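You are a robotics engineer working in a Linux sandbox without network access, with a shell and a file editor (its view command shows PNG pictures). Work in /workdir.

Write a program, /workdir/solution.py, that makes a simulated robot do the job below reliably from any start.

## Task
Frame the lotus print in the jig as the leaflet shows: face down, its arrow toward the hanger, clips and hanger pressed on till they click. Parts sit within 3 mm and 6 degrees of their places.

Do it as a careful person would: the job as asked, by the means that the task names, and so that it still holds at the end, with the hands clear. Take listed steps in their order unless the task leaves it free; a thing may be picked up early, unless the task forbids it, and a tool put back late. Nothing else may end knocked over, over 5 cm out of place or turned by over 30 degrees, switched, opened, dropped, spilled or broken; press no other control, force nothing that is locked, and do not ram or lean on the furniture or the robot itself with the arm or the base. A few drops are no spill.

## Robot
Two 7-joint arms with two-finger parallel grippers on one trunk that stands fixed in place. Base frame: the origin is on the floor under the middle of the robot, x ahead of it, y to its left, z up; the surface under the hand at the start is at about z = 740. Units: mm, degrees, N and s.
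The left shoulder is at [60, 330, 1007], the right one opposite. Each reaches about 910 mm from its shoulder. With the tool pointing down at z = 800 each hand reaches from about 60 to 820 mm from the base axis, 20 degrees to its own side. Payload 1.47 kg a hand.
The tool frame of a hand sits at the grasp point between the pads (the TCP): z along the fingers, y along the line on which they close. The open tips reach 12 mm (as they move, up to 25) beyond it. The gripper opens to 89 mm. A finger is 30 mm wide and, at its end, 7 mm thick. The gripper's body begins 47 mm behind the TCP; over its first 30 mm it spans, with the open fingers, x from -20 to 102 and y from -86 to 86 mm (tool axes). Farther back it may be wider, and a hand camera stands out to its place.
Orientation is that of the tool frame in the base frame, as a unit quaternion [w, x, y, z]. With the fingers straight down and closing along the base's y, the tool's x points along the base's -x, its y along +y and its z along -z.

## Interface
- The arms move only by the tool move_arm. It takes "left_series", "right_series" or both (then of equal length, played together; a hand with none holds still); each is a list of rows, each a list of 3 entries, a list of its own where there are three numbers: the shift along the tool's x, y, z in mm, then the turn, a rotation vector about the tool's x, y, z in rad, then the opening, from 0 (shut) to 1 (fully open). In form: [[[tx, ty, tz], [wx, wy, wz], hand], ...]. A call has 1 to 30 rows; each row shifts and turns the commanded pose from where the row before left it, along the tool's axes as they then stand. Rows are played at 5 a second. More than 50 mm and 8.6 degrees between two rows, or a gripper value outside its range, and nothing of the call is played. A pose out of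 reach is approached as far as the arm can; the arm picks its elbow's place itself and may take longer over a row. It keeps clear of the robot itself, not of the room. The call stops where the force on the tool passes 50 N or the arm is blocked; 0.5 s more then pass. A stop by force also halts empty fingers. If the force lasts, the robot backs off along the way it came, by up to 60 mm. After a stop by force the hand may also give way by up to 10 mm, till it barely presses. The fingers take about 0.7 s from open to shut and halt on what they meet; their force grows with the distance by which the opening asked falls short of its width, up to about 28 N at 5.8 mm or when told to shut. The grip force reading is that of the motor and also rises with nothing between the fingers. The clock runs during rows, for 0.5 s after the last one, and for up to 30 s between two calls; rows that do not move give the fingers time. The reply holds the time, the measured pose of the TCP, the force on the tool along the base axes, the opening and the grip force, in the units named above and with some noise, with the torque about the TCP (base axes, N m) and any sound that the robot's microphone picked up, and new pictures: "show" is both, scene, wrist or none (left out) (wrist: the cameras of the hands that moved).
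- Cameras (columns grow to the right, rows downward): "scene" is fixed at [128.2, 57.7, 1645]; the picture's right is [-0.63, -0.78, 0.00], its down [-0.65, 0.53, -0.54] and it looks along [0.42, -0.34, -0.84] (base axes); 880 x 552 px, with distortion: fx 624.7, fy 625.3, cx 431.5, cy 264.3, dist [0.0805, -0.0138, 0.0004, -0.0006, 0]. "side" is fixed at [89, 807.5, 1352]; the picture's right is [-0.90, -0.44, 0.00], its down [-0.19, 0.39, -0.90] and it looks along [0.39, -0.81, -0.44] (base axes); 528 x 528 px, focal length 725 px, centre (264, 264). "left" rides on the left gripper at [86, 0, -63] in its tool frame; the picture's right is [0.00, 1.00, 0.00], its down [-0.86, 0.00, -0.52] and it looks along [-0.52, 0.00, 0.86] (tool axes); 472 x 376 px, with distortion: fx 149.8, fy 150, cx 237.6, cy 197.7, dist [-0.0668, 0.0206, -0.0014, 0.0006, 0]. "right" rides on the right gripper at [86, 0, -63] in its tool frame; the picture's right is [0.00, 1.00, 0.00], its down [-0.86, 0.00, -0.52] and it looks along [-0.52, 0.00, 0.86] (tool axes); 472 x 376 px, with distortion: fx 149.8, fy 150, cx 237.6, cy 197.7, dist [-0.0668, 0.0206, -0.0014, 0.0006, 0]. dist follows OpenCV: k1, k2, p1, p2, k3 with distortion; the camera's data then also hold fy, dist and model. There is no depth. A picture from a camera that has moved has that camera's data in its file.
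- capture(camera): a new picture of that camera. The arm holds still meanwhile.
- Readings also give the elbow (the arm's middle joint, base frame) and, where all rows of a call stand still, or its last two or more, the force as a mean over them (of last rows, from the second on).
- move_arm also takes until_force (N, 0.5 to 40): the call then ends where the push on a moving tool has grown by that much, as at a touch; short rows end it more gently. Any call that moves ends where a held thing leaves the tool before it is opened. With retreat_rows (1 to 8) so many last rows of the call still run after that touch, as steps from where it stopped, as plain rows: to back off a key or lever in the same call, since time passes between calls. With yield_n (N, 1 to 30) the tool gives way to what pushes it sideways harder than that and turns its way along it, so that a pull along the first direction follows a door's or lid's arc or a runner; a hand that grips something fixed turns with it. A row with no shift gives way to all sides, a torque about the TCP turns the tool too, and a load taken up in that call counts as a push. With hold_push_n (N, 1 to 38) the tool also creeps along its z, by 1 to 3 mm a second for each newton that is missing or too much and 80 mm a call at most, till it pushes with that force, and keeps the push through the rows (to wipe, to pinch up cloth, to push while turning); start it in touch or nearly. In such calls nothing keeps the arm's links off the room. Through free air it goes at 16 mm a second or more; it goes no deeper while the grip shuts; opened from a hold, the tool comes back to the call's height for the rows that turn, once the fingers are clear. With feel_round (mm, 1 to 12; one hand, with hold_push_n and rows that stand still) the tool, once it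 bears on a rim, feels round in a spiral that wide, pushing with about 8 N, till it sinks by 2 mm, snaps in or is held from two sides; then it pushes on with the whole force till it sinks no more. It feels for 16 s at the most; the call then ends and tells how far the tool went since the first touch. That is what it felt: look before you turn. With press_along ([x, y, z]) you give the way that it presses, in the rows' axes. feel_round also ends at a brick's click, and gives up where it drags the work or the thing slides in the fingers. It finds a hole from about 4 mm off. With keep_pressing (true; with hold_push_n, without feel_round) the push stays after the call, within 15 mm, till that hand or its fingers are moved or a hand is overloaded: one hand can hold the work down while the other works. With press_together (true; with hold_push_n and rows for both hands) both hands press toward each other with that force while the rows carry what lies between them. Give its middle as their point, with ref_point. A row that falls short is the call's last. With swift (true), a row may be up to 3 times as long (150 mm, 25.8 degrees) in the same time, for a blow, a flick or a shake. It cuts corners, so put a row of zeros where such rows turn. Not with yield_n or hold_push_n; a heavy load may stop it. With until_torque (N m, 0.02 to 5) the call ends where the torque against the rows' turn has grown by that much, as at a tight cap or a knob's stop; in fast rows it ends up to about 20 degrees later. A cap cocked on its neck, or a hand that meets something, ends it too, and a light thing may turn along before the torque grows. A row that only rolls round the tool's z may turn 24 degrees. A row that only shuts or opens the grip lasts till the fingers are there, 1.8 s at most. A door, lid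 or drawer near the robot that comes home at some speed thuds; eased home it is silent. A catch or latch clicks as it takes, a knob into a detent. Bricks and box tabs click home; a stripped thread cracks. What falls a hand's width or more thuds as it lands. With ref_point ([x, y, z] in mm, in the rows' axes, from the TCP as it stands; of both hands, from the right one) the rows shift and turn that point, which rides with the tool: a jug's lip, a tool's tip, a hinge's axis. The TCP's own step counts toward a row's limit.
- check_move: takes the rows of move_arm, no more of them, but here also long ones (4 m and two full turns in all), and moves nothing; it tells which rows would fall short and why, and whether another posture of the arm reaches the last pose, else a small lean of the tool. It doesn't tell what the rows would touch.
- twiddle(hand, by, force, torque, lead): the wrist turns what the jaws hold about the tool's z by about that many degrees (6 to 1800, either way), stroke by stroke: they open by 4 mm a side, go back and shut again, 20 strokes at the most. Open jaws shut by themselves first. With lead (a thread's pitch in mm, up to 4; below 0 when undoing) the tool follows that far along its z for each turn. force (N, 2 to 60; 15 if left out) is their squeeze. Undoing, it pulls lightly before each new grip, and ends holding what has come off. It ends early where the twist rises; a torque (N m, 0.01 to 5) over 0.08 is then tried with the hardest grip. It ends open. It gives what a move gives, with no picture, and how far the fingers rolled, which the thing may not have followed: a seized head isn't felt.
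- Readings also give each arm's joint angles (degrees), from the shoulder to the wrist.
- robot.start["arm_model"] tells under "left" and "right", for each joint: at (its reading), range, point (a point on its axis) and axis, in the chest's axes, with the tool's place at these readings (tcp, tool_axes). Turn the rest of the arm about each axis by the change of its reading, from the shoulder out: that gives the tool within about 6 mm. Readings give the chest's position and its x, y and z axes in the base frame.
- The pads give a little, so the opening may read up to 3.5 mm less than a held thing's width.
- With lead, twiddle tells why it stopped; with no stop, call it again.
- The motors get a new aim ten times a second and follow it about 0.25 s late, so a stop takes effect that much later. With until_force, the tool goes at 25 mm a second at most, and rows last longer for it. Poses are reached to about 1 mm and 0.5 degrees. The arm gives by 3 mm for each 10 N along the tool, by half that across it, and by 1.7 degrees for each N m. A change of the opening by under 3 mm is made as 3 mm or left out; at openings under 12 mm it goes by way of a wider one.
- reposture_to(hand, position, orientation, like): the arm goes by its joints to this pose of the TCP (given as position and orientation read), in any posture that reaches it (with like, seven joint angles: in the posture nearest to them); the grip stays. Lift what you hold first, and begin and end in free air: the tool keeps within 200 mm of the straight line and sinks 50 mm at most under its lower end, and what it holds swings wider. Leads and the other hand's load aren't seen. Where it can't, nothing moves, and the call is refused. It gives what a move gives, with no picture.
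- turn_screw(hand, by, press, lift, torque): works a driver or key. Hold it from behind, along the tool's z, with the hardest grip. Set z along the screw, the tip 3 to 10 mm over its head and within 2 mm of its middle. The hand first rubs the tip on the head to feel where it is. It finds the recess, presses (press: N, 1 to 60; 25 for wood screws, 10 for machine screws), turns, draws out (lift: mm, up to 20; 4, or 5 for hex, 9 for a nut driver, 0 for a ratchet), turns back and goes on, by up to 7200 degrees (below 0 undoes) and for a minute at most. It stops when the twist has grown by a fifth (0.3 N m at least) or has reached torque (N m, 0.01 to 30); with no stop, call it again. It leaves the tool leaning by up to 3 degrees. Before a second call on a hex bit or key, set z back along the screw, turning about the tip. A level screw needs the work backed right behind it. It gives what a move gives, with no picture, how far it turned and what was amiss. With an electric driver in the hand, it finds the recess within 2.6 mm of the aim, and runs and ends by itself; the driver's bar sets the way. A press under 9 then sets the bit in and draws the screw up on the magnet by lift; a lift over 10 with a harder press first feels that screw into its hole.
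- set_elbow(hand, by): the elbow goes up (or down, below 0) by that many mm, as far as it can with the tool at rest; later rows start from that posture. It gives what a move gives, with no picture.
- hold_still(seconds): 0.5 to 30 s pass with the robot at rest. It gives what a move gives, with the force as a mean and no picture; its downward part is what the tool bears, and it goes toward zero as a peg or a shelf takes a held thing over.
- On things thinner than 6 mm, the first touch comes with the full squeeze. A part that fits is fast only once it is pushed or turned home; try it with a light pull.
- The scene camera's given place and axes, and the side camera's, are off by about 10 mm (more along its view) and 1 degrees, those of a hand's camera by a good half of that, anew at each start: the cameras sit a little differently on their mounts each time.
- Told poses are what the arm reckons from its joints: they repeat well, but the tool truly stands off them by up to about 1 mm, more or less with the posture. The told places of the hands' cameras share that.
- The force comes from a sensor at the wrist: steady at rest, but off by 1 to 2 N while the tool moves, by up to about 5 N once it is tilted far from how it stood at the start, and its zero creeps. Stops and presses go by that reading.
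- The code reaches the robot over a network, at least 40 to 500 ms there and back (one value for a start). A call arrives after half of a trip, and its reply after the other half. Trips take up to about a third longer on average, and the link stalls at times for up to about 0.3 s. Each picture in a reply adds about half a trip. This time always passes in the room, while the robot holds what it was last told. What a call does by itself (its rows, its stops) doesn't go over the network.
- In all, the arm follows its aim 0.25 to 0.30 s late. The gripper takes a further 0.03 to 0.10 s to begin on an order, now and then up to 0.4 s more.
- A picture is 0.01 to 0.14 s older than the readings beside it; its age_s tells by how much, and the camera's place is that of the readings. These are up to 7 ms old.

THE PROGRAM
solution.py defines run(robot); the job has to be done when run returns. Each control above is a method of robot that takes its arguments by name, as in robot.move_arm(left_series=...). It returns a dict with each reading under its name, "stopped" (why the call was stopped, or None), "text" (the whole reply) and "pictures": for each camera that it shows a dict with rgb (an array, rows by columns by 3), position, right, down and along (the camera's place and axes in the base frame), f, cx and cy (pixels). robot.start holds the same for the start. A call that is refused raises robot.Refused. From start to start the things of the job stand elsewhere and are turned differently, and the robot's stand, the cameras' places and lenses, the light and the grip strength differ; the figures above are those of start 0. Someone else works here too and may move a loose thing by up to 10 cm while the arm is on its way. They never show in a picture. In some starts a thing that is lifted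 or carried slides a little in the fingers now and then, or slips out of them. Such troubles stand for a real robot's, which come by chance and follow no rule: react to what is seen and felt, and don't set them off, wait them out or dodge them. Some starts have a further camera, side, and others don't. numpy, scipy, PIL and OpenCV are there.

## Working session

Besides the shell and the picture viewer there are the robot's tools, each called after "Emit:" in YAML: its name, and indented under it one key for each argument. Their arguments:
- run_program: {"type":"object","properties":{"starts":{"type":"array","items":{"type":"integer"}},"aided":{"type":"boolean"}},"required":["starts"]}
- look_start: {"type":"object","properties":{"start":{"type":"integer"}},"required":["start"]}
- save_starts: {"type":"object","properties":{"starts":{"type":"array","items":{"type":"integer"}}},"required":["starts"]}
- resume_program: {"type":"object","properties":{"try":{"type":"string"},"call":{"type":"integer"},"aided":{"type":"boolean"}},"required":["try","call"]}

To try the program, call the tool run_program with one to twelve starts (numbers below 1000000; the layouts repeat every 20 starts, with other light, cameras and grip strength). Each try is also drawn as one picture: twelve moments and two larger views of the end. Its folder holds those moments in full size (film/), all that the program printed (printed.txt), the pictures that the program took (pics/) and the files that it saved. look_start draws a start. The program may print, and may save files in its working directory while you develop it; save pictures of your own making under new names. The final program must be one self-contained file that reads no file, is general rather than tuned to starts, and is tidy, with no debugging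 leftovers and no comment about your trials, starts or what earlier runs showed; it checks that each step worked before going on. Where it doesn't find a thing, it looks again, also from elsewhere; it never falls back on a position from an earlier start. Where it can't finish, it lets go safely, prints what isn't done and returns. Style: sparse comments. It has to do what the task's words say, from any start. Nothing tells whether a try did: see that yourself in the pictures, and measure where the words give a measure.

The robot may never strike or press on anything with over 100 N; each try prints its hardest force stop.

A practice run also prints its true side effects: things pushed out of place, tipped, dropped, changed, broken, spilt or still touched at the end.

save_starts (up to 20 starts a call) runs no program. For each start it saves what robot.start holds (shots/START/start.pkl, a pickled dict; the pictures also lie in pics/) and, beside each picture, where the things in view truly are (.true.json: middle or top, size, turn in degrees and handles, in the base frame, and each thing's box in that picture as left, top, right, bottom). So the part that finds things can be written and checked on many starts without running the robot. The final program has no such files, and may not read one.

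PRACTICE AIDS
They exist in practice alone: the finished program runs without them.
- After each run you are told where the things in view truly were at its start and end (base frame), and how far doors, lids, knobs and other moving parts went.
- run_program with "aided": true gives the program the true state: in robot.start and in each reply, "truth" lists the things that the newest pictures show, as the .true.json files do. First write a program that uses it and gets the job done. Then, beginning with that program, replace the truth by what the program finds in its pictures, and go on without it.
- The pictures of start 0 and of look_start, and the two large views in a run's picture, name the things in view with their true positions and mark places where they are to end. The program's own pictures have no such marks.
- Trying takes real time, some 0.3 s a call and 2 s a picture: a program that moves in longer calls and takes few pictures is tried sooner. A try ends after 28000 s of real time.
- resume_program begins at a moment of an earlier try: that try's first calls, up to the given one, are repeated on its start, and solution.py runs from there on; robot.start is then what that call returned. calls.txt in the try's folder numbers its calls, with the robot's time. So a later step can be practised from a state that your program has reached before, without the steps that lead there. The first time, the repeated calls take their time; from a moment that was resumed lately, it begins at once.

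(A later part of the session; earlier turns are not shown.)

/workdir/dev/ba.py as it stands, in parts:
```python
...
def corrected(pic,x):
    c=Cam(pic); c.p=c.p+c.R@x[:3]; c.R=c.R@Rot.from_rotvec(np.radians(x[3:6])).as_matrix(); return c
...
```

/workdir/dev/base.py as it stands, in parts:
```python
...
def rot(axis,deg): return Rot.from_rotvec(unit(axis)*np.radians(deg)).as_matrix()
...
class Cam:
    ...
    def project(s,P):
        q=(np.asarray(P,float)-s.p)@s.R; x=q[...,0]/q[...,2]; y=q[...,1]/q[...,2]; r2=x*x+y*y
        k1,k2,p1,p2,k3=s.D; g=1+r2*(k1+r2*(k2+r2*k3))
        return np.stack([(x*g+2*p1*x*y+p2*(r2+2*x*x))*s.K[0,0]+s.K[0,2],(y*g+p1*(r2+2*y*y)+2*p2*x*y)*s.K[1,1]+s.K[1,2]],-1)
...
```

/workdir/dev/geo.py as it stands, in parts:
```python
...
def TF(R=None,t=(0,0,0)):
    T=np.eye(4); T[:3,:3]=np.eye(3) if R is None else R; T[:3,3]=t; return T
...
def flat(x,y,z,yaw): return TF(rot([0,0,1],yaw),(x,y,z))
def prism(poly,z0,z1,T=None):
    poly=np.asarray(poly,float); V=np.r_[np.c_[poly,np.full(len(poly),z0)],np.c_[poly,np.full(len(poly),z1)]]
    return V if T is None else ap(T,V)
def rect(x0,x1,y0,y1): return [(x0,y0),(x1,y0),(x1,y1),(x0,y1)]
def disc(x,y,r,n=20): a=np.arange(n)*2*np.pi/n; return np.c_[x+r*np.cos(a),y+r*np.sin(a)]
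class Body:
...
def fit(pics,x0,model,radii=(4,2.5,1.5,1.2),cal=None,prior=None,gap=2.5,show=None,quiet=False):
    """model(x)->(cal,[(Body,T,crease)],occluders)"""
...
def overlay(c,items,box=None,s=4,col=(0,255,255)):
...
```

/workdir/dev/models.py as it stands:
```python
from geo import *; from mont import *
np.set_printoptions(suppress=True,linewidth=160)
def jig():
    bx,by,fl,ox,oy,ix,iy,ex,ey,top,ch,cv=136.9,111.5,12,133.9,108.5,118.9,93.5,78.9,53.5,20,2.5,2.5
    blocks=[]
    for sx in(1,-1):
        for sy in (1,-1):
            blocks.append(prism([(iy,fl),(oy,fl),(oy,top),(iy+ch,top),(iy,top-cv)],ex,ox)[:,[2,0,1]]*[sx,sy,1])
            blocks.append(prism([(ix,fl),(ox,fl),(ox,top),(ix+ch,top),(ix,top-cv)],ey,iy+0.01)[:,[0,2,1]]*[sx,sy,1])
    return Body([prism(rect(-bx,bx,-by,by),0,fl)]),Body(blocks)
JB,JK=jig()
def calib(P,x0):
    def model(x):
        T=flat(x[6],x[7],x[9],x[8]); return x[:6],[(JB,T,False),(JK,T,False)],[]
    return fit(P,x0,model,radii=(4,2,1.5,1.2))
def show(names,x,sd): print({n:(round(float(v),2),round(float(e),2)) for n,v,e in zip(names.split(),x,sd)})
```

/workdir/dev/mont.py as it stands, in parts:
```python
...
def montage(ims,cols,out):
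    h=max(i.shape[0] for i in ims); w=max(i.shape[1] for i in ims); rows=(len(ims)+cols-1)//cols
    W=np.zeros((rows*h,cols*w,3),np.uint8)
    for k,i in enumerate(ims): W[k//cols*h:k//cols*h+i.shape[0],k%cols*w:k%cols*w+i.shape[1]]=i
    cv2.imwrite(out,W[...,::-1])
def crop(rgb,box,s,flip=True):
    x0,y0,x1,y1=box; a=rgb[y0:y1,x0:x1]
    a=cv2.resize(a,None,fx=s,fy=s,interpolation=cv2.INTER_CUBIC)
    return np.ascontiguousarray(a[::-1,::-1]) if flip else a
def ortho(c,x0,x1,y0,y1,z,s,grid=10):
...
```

View /workdir/v/a.png

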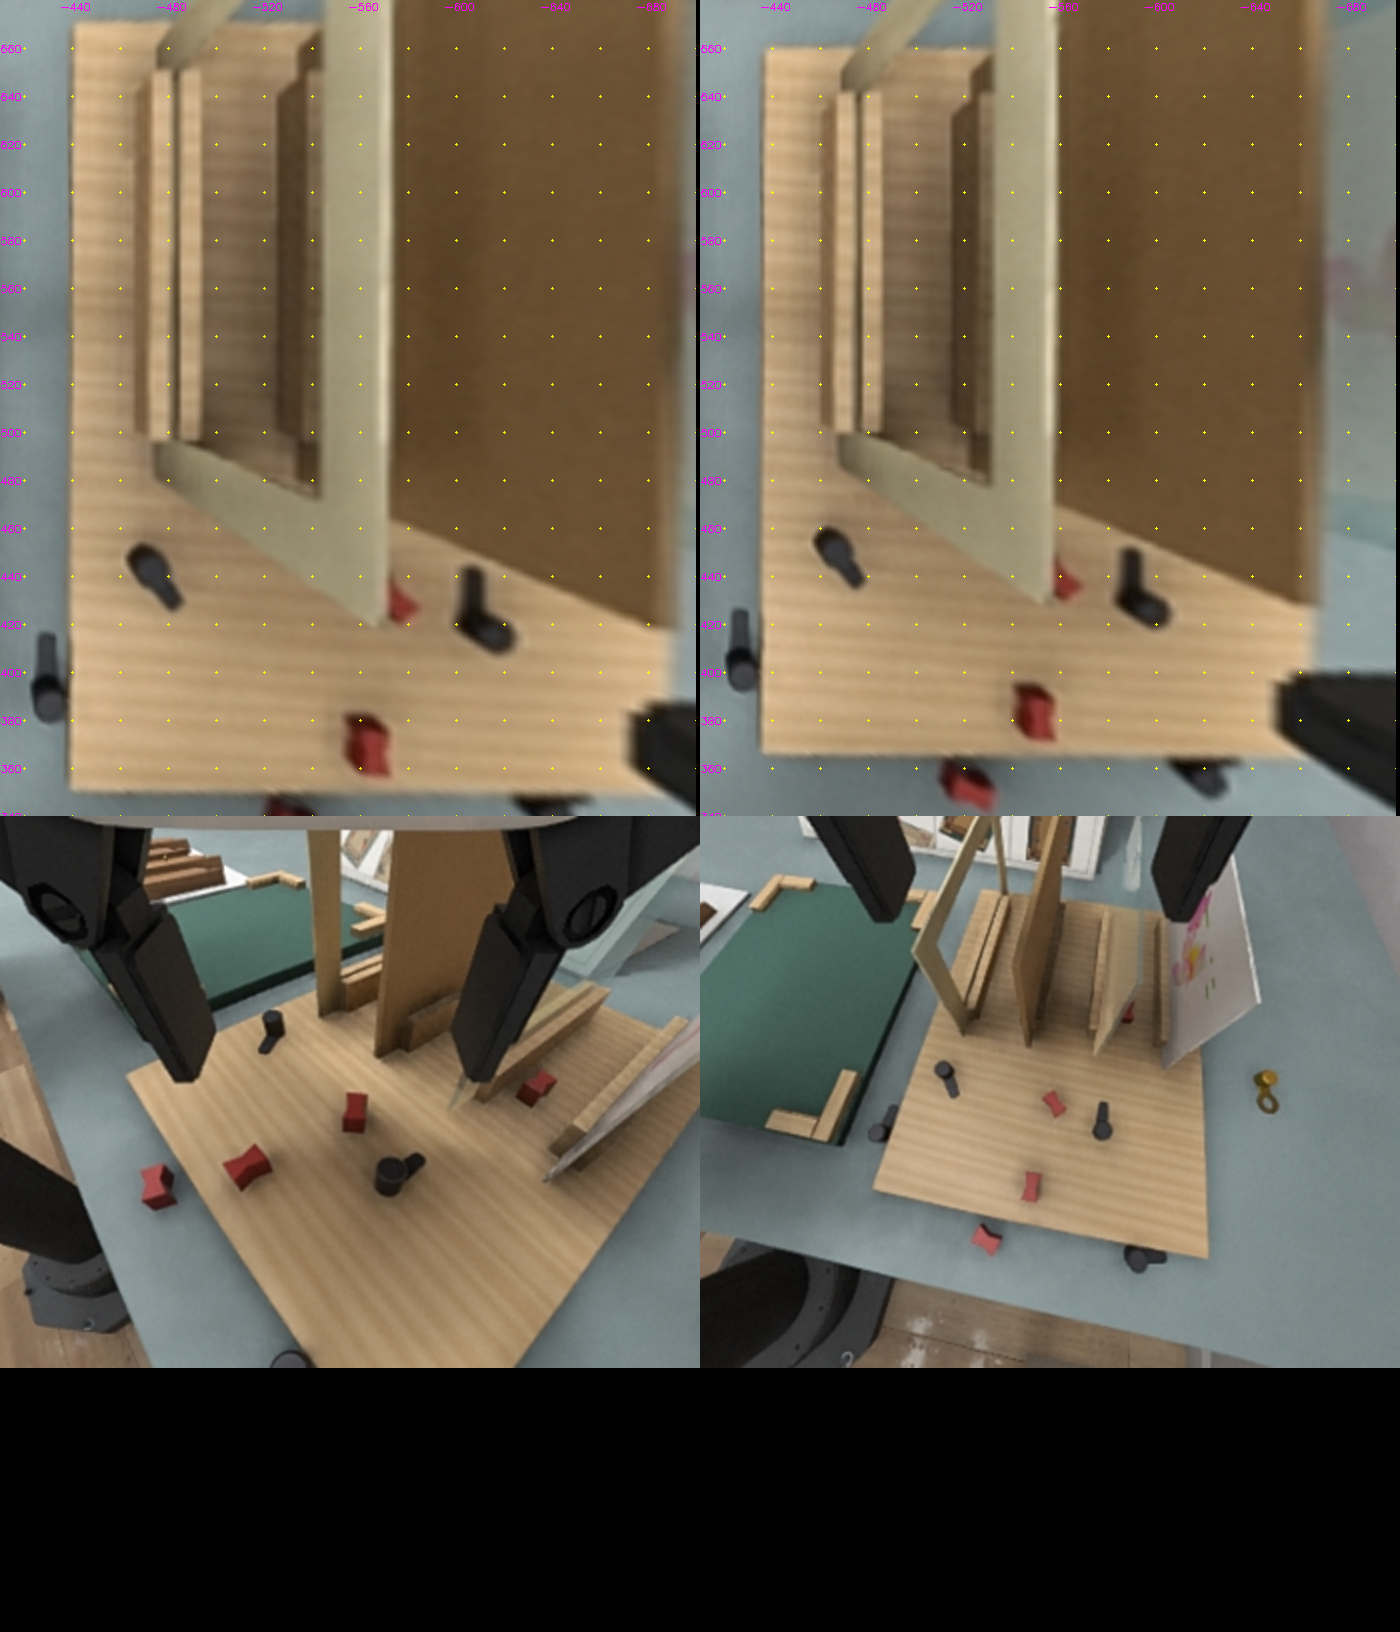

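```bash
cd /workdir/dev; cat > m_rack.py <<'E'
from models import *
S=pickle.load(open('/workdir/runs/004_start1/shots.pkl','rb')); K=np.array([-3.0,-7.2,3.8,-0.42,-0.17,0.1])
R=[s for s in S if s['tag']=='rack']
th=(2,4,3,2)
def model(x):
    X,Y,yaw,hx,hy,ph,sx,y0,rl,rw,rh,gap,mb=x[:13]
    T=flat(X,Y,740,yaw); items=[(Body([prism(rect(-hx,hx,-hy,hy),0,ph)]),T,False)]; rails=[]; occ=[]
    for i,t in enumerate(th):
        y=y0-60*i
        for s in(1,-1): rails.append(prism(rect(sx-rl,sx+rl,y+s*(t/2+gap),y+s*(t/2+gap+rw)),ph,ph+rh))
        U=T@TF(rot([1,0,0],x[13+i]),(sx+x[17+i],y+x[21+i],ph))
        if i==0: B=Body([prism(rect(-88.9,88.9,-1,1),0,mb),prism(rect(-88.9,88.9,-1,1),127-mb,127),prism(rect(-88.9,-88.9+mb,-1,1),0,127),prism(rect(88.9-mb,88.9,-1,1),0,127)])
        else: B=Body([prism(rect(-88.9,88.9,-t/2,t/2),0,127)])
        items.append((B,U,False))
    items.append((Body(rails),T,True))
    return K,items,[]
x0=[510,-565,0,160,125,8,60,90,71,8,20,0.6,19,2,0,2,2,0,0,0,0,0,0,0,0]
x,sd=fit(R,x0,model,radii=(3,2,1.5,1.2),gap=3)
show('X Y yaw hx hy ph sx y0 rl rw rh gap mb l0 l1 l2 l3 x0 x1 x2 x3 y0_ y1 y2 y3',x,sd)
k,items,_=model(x)
ims=[overlay(corrected(R[i],K),items,b,3) for i,b in((1,(110,120,380,340)),(3,(100,90,370,310)),(4,(100,130,370,350)),(2,(100,40,370,260)))]
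Q=pickle.load(open('/workdir/runs/003_start1/shots.pkl','rb')); Q=[s for s in Q if s['tag'] in('parts','hanger')]
def clip(r,h,l,w,t,l0): return Body([prism(disc(0,0,r,24),l0,h),prism(rect(0,l,-w,w),l0,t)])
def m2(x): return K,[(clip(*x[:6]),flat(x[6+3*i],x[7+3*i],z,x[8+3*i]),False) for i,z in enumerate((748,748,740))],[]
x,sd=fit(R[4:],[7,14,24,4.5,2,0,446,-469,-144,424,-603,5,343,-639,-82],m2,radii=(3,2,1.5,1.2,1.2),gap=1); show('r h l w t l0 x y a x2 y2 a2 x3 y3 a3',x,sd)
sm=[]
for p in R[4:]:
    c=corrected(p,K)
    for B,T,_ in m2(x)[1]:
        u,v=c.project(T[:3,3]+[0,0,6]).astype(int)
        if 30<u<440 and 30<v<340: sm.append(overlay(c,[(B,T,False)],(u-27,v-27,u+27,v+27),5))
montage(ims,2,'/workdir/v/a.png')
def hang(r,h,l,ro,t,w): return Body([prism(disc(0,0,r,24),0,h),prism(disc(l,0,ro,24),0,t),prism(rect(0,l,-w,w),0,t)],(150,110,30))
def m3(x): return K,[(hang(*x[:6]),flat(x[6],x[7],740,x[8]),False)],[]
P=[Q[4],Q[0],Q[1],R[3],R[4],R[2]]
im=ortho(corrected(Q[4],K),465,520,-775,-720,741,5,5); sm.append(im)
x,sd=fit(P,[7,14,20,9,2,4,502,-748,180],m3,radii=(3,2,1.5,1.2,1.2),gap=1); show('r h l ro t w x y a',x,sd)
for p in P:
    c=corrected(p,K); B,T,_=m3(x)[1][0]; u,v=c.project(T[:3,3]+[-8,0,6]).astype(int); sm.append(overlay(c,[(B,T,False)],(u-27,v-27,u+27,v+27),5))
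def key(l,w,n,h): return Body([prism([(0,-n),(s*l,-w),(s*l,w),(0,n)],0,h) for s in(1,-1)],(160,50,50))
def m4(x): return K,[(key(*x[:4]),flat(x[4+3*i],x[5+3*i],z,x[6+3*i]),False) for i,z in enumerate((748,748,740))],[]
x,sd=fit(R[4:],[9,6,3.5,12,434,-566,43,373,-559,0,334,-534,-109],m4,radii=(3,2,1.5,1.2,1.2),gap=1); show('l w n h x y a x2 y2 a2 x3 y3 a3',x,sd)
montage(sm,5,'/workdir/v/b.png')
E
time python3 m_rack.py
```

```text
n 4354 med 0.221
{'X': (509.61, 0.04), 'Y': (-564.56, 0.04), 'yaw': (-0.15, 0.01), 'hx': (158.8, 0.04), 'hy': (123.77, 0.04), 'ph': (10.32, 0.03), 'sx': (60.66, 0.11), 'y0': (90.11, 0.05), 'rl': (69.91, 0.1), 'rw': (7.6, 0.07), 'rh': (21.04, 0.06), 'gap': (1.03, 0.06), 'mb': (18.19, 0.07), 'l0': (1.46, 0.05), 'l1': (0.07, 0.06), 'l2': (1.43, 0.05), 'l3': (1.45, 0.03), 'x0': (0.25, 0.12), 'x1': (-0.3, 0.13), 'x2': (0.17, 0.11), 'x3': (-0.09, 0.12), 'y0_': (-0.26, 0.09), 'y1': (0.25, 0.11), 'y2': (-0.19, 0.08), 'y3': (-0.15, 0.04)}
n 720 med 0.175
{'r': (6.78, 0.03), 'h': (13.67, 0.1), 'l': (23.47, 0.11), 'w': (4.16, 0.04), 't': (2.8, 0.12), 'l0': (0.81, 0.09), 'x': (447.97, 0.09), 'y': (-468.34, 0.11), 'a': (-143.8, 0.41), 'x2': (422.31, 0.05), 'y2': (-605.18, 0.05), 'a2': (-0.52, 0.32), 'x3': (342.43, 0.05), 'y3': (-637.51, 0.06), 'a3': (-81.79, 0.23)}
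n 264 med 0.407
{'r': (6.5, 0.09), 'h': (16.15, 0.3), 'l': (21.06, 0.23), 'ro': (9.4, 0.11), 't': (0.62, 0.13), 'w': (5.77, 0.12), 'x': (502.77, 0.16), 'y': (-747.28, 0.11), 'a': (182.6, 0.47)}
n 596 med 0.184
{'l': (8.83, 0.04), 'w': (5.7, 0.04), 'n': (3.16, 0.09), 'h': (12.43, 0.09), 'x': (436.85, 0.08), 'y': (-564.88, 0.07), 'a': (42.57, 0.39), 'x2': (375.32, 0.04), 'y2': (-557.74, 0.06), 'a2': (-0.15, 0.37), 'x3': (335.85, 0.04), 'y3': (-532.26, 0.08), 'a3': (-107.64, 0.37)}
real	0m9.700s
user	0m14.731s
sys	0m0.076s
```

View /workdir/v/a.png

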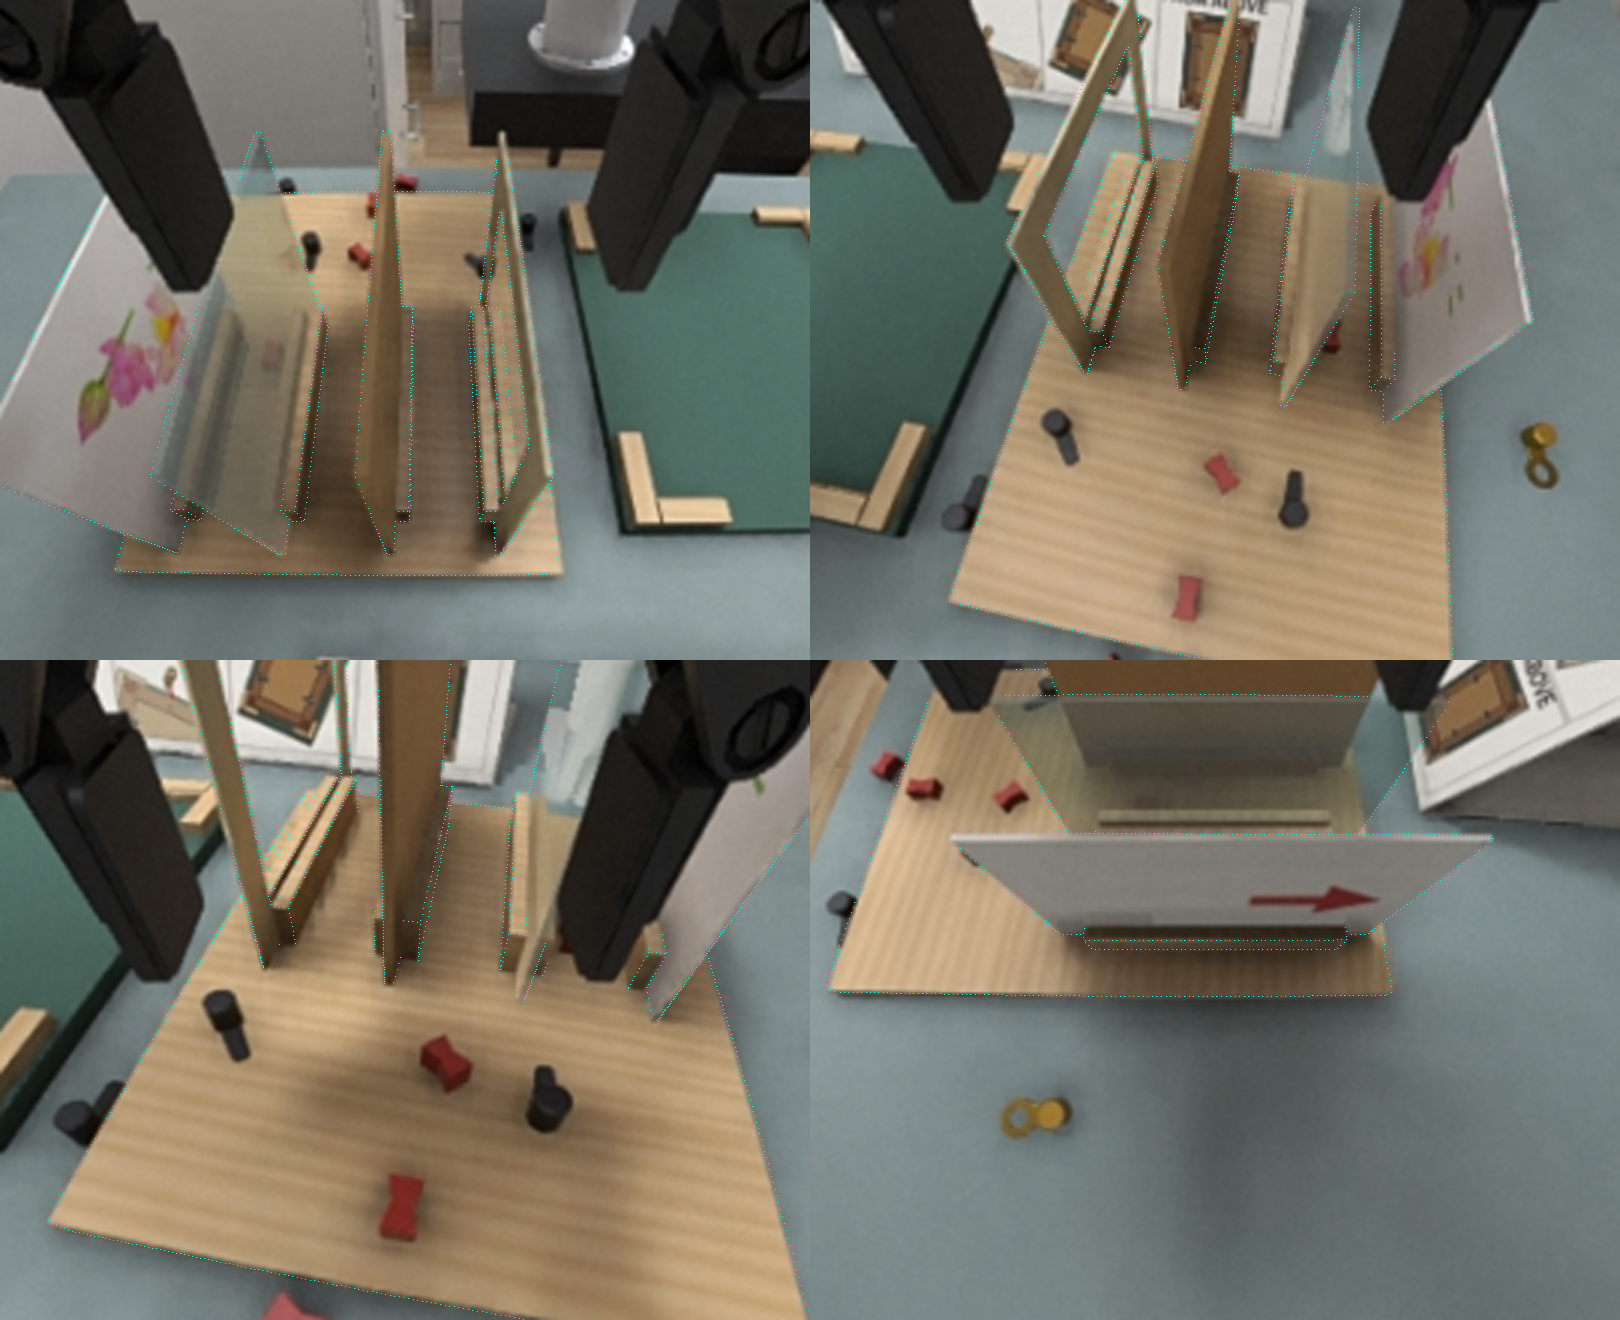

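View /workdir/v/b.png

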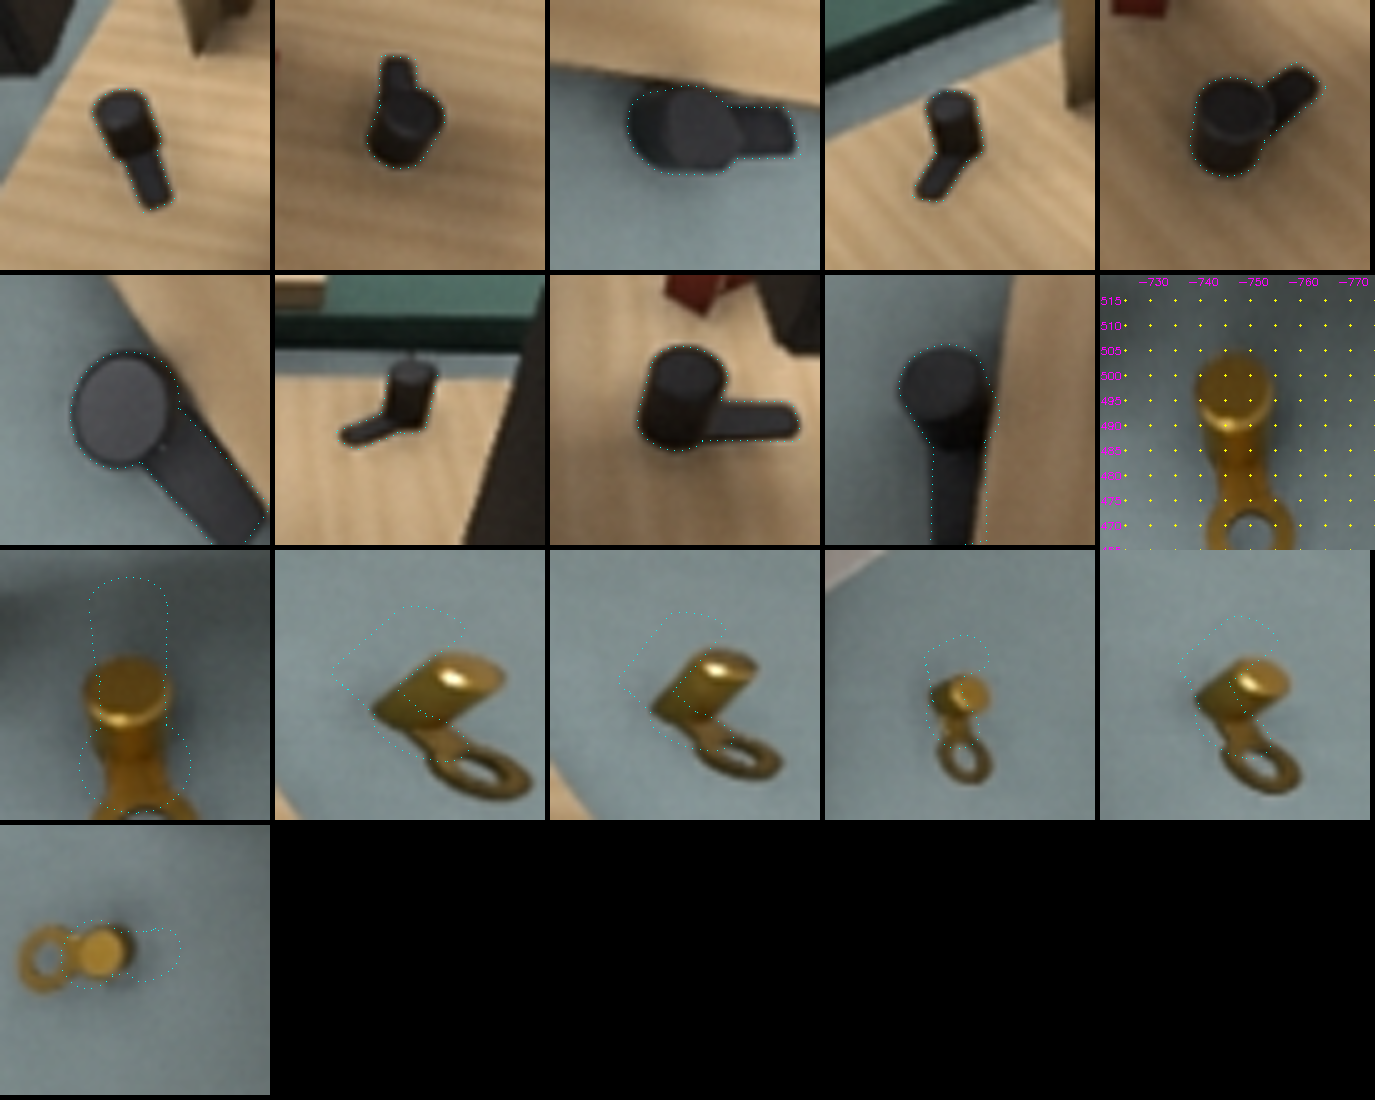

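```bash
cd /workdir/dev; cat > m_h.py <<'E'
from models import *
S=pickle.load(open('/workdir/runs/004_start1/shots.pkl','rb')); K=np.array([-3.0,-7.2,3.8,-0.42,-0.17,0.1])
R=[s for s in S if s['tag']=='rack']
Q=pickle.load(open('/workdir/runs/003_start1/shots.pkl','rb')); Q=[s for s in Q if s['tag'] in('parts','hanger')]
def hang(r,h,l,ro,t,w,ri):
    o=disc(l,0,ro,12); i=disc(l,0,ri,12)
    return Body([prism(disc(0,0,r,24),0,h),prism(rect(0,l-ri-1,-w,w),0,t)]+[prism([o[k-1],o[k],i[k],i[k-1]],0,t) for k in range(12)],(150,110,30))
def m3(x): return K,[(hang(*x[:7]),flat(x[7],x[8],x[10],x[9]),False)],[]
P=[Q[4],Q[0],Q[1],R[3],R[4],R[2]]
x,sd=fit(P,[6.5,14,19,9,2,4,4.5,487,-747,180,741],m3,radii=(4,3,2,1.5,1.2,1.2),gap=1); show('r h l ro t w ri x y a z',x,sd)
sm=[]
for p in P:
    c=corrected(p,K); B,T,_=m3(x)[1][0]; u,v=c.project(T[:3,3]+[-8,0,6]).astype(int); sm.append(overlay(c,[(B,T,False)],(u-27,v-27,u+27,v+27),5))
montage(sm,6,'/workdir/v/b.png')
F=[s for s in S if s['tag']=='fing']; L=[s for s in S if s['tag']=='side']
print([s['reading']['right_grip_width'] for s in F],[s['reading']['right_grip_width'] for s in L])
g=lambda a:(255*(a/255.)**0.55).astype(np.uint8)
montage([g(crop(s['rgb'],(76,200,396,376),1.8)) for s in F[::2]]+[g(crop(s['rgb'],(110,60,370,280),2.2)) for s in L[::2]][:5],3,'/workdir/v/a.png')
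E
time python3 m_h.py
```

```text
n 700 med 0.197
{'r': (6.63, 0.04), 'h': (13.49, 0.1), 'l': (19.75, 0.08), 'ro': (9.12, 0.04), 't': (1.66, 0.07), 'w': (5.09, 0.08), 'ri': (4.84, 0.05), 'x': (486.79, 0.07), 'y': (-747.18, 0.06), 'a': (188.26, 0.2), 'z': (740.92, 0.05)}
[88.7, 70.8, 52.8, 40.0, 26.7, 12.8, 4.1, 0.0] [88.7, 44.4, 17.7, 0.0, 88.7, 44.7, 17.7, 0.0]
real	0m2.169s
user	0m2.296s
sys	0m0.092s
```

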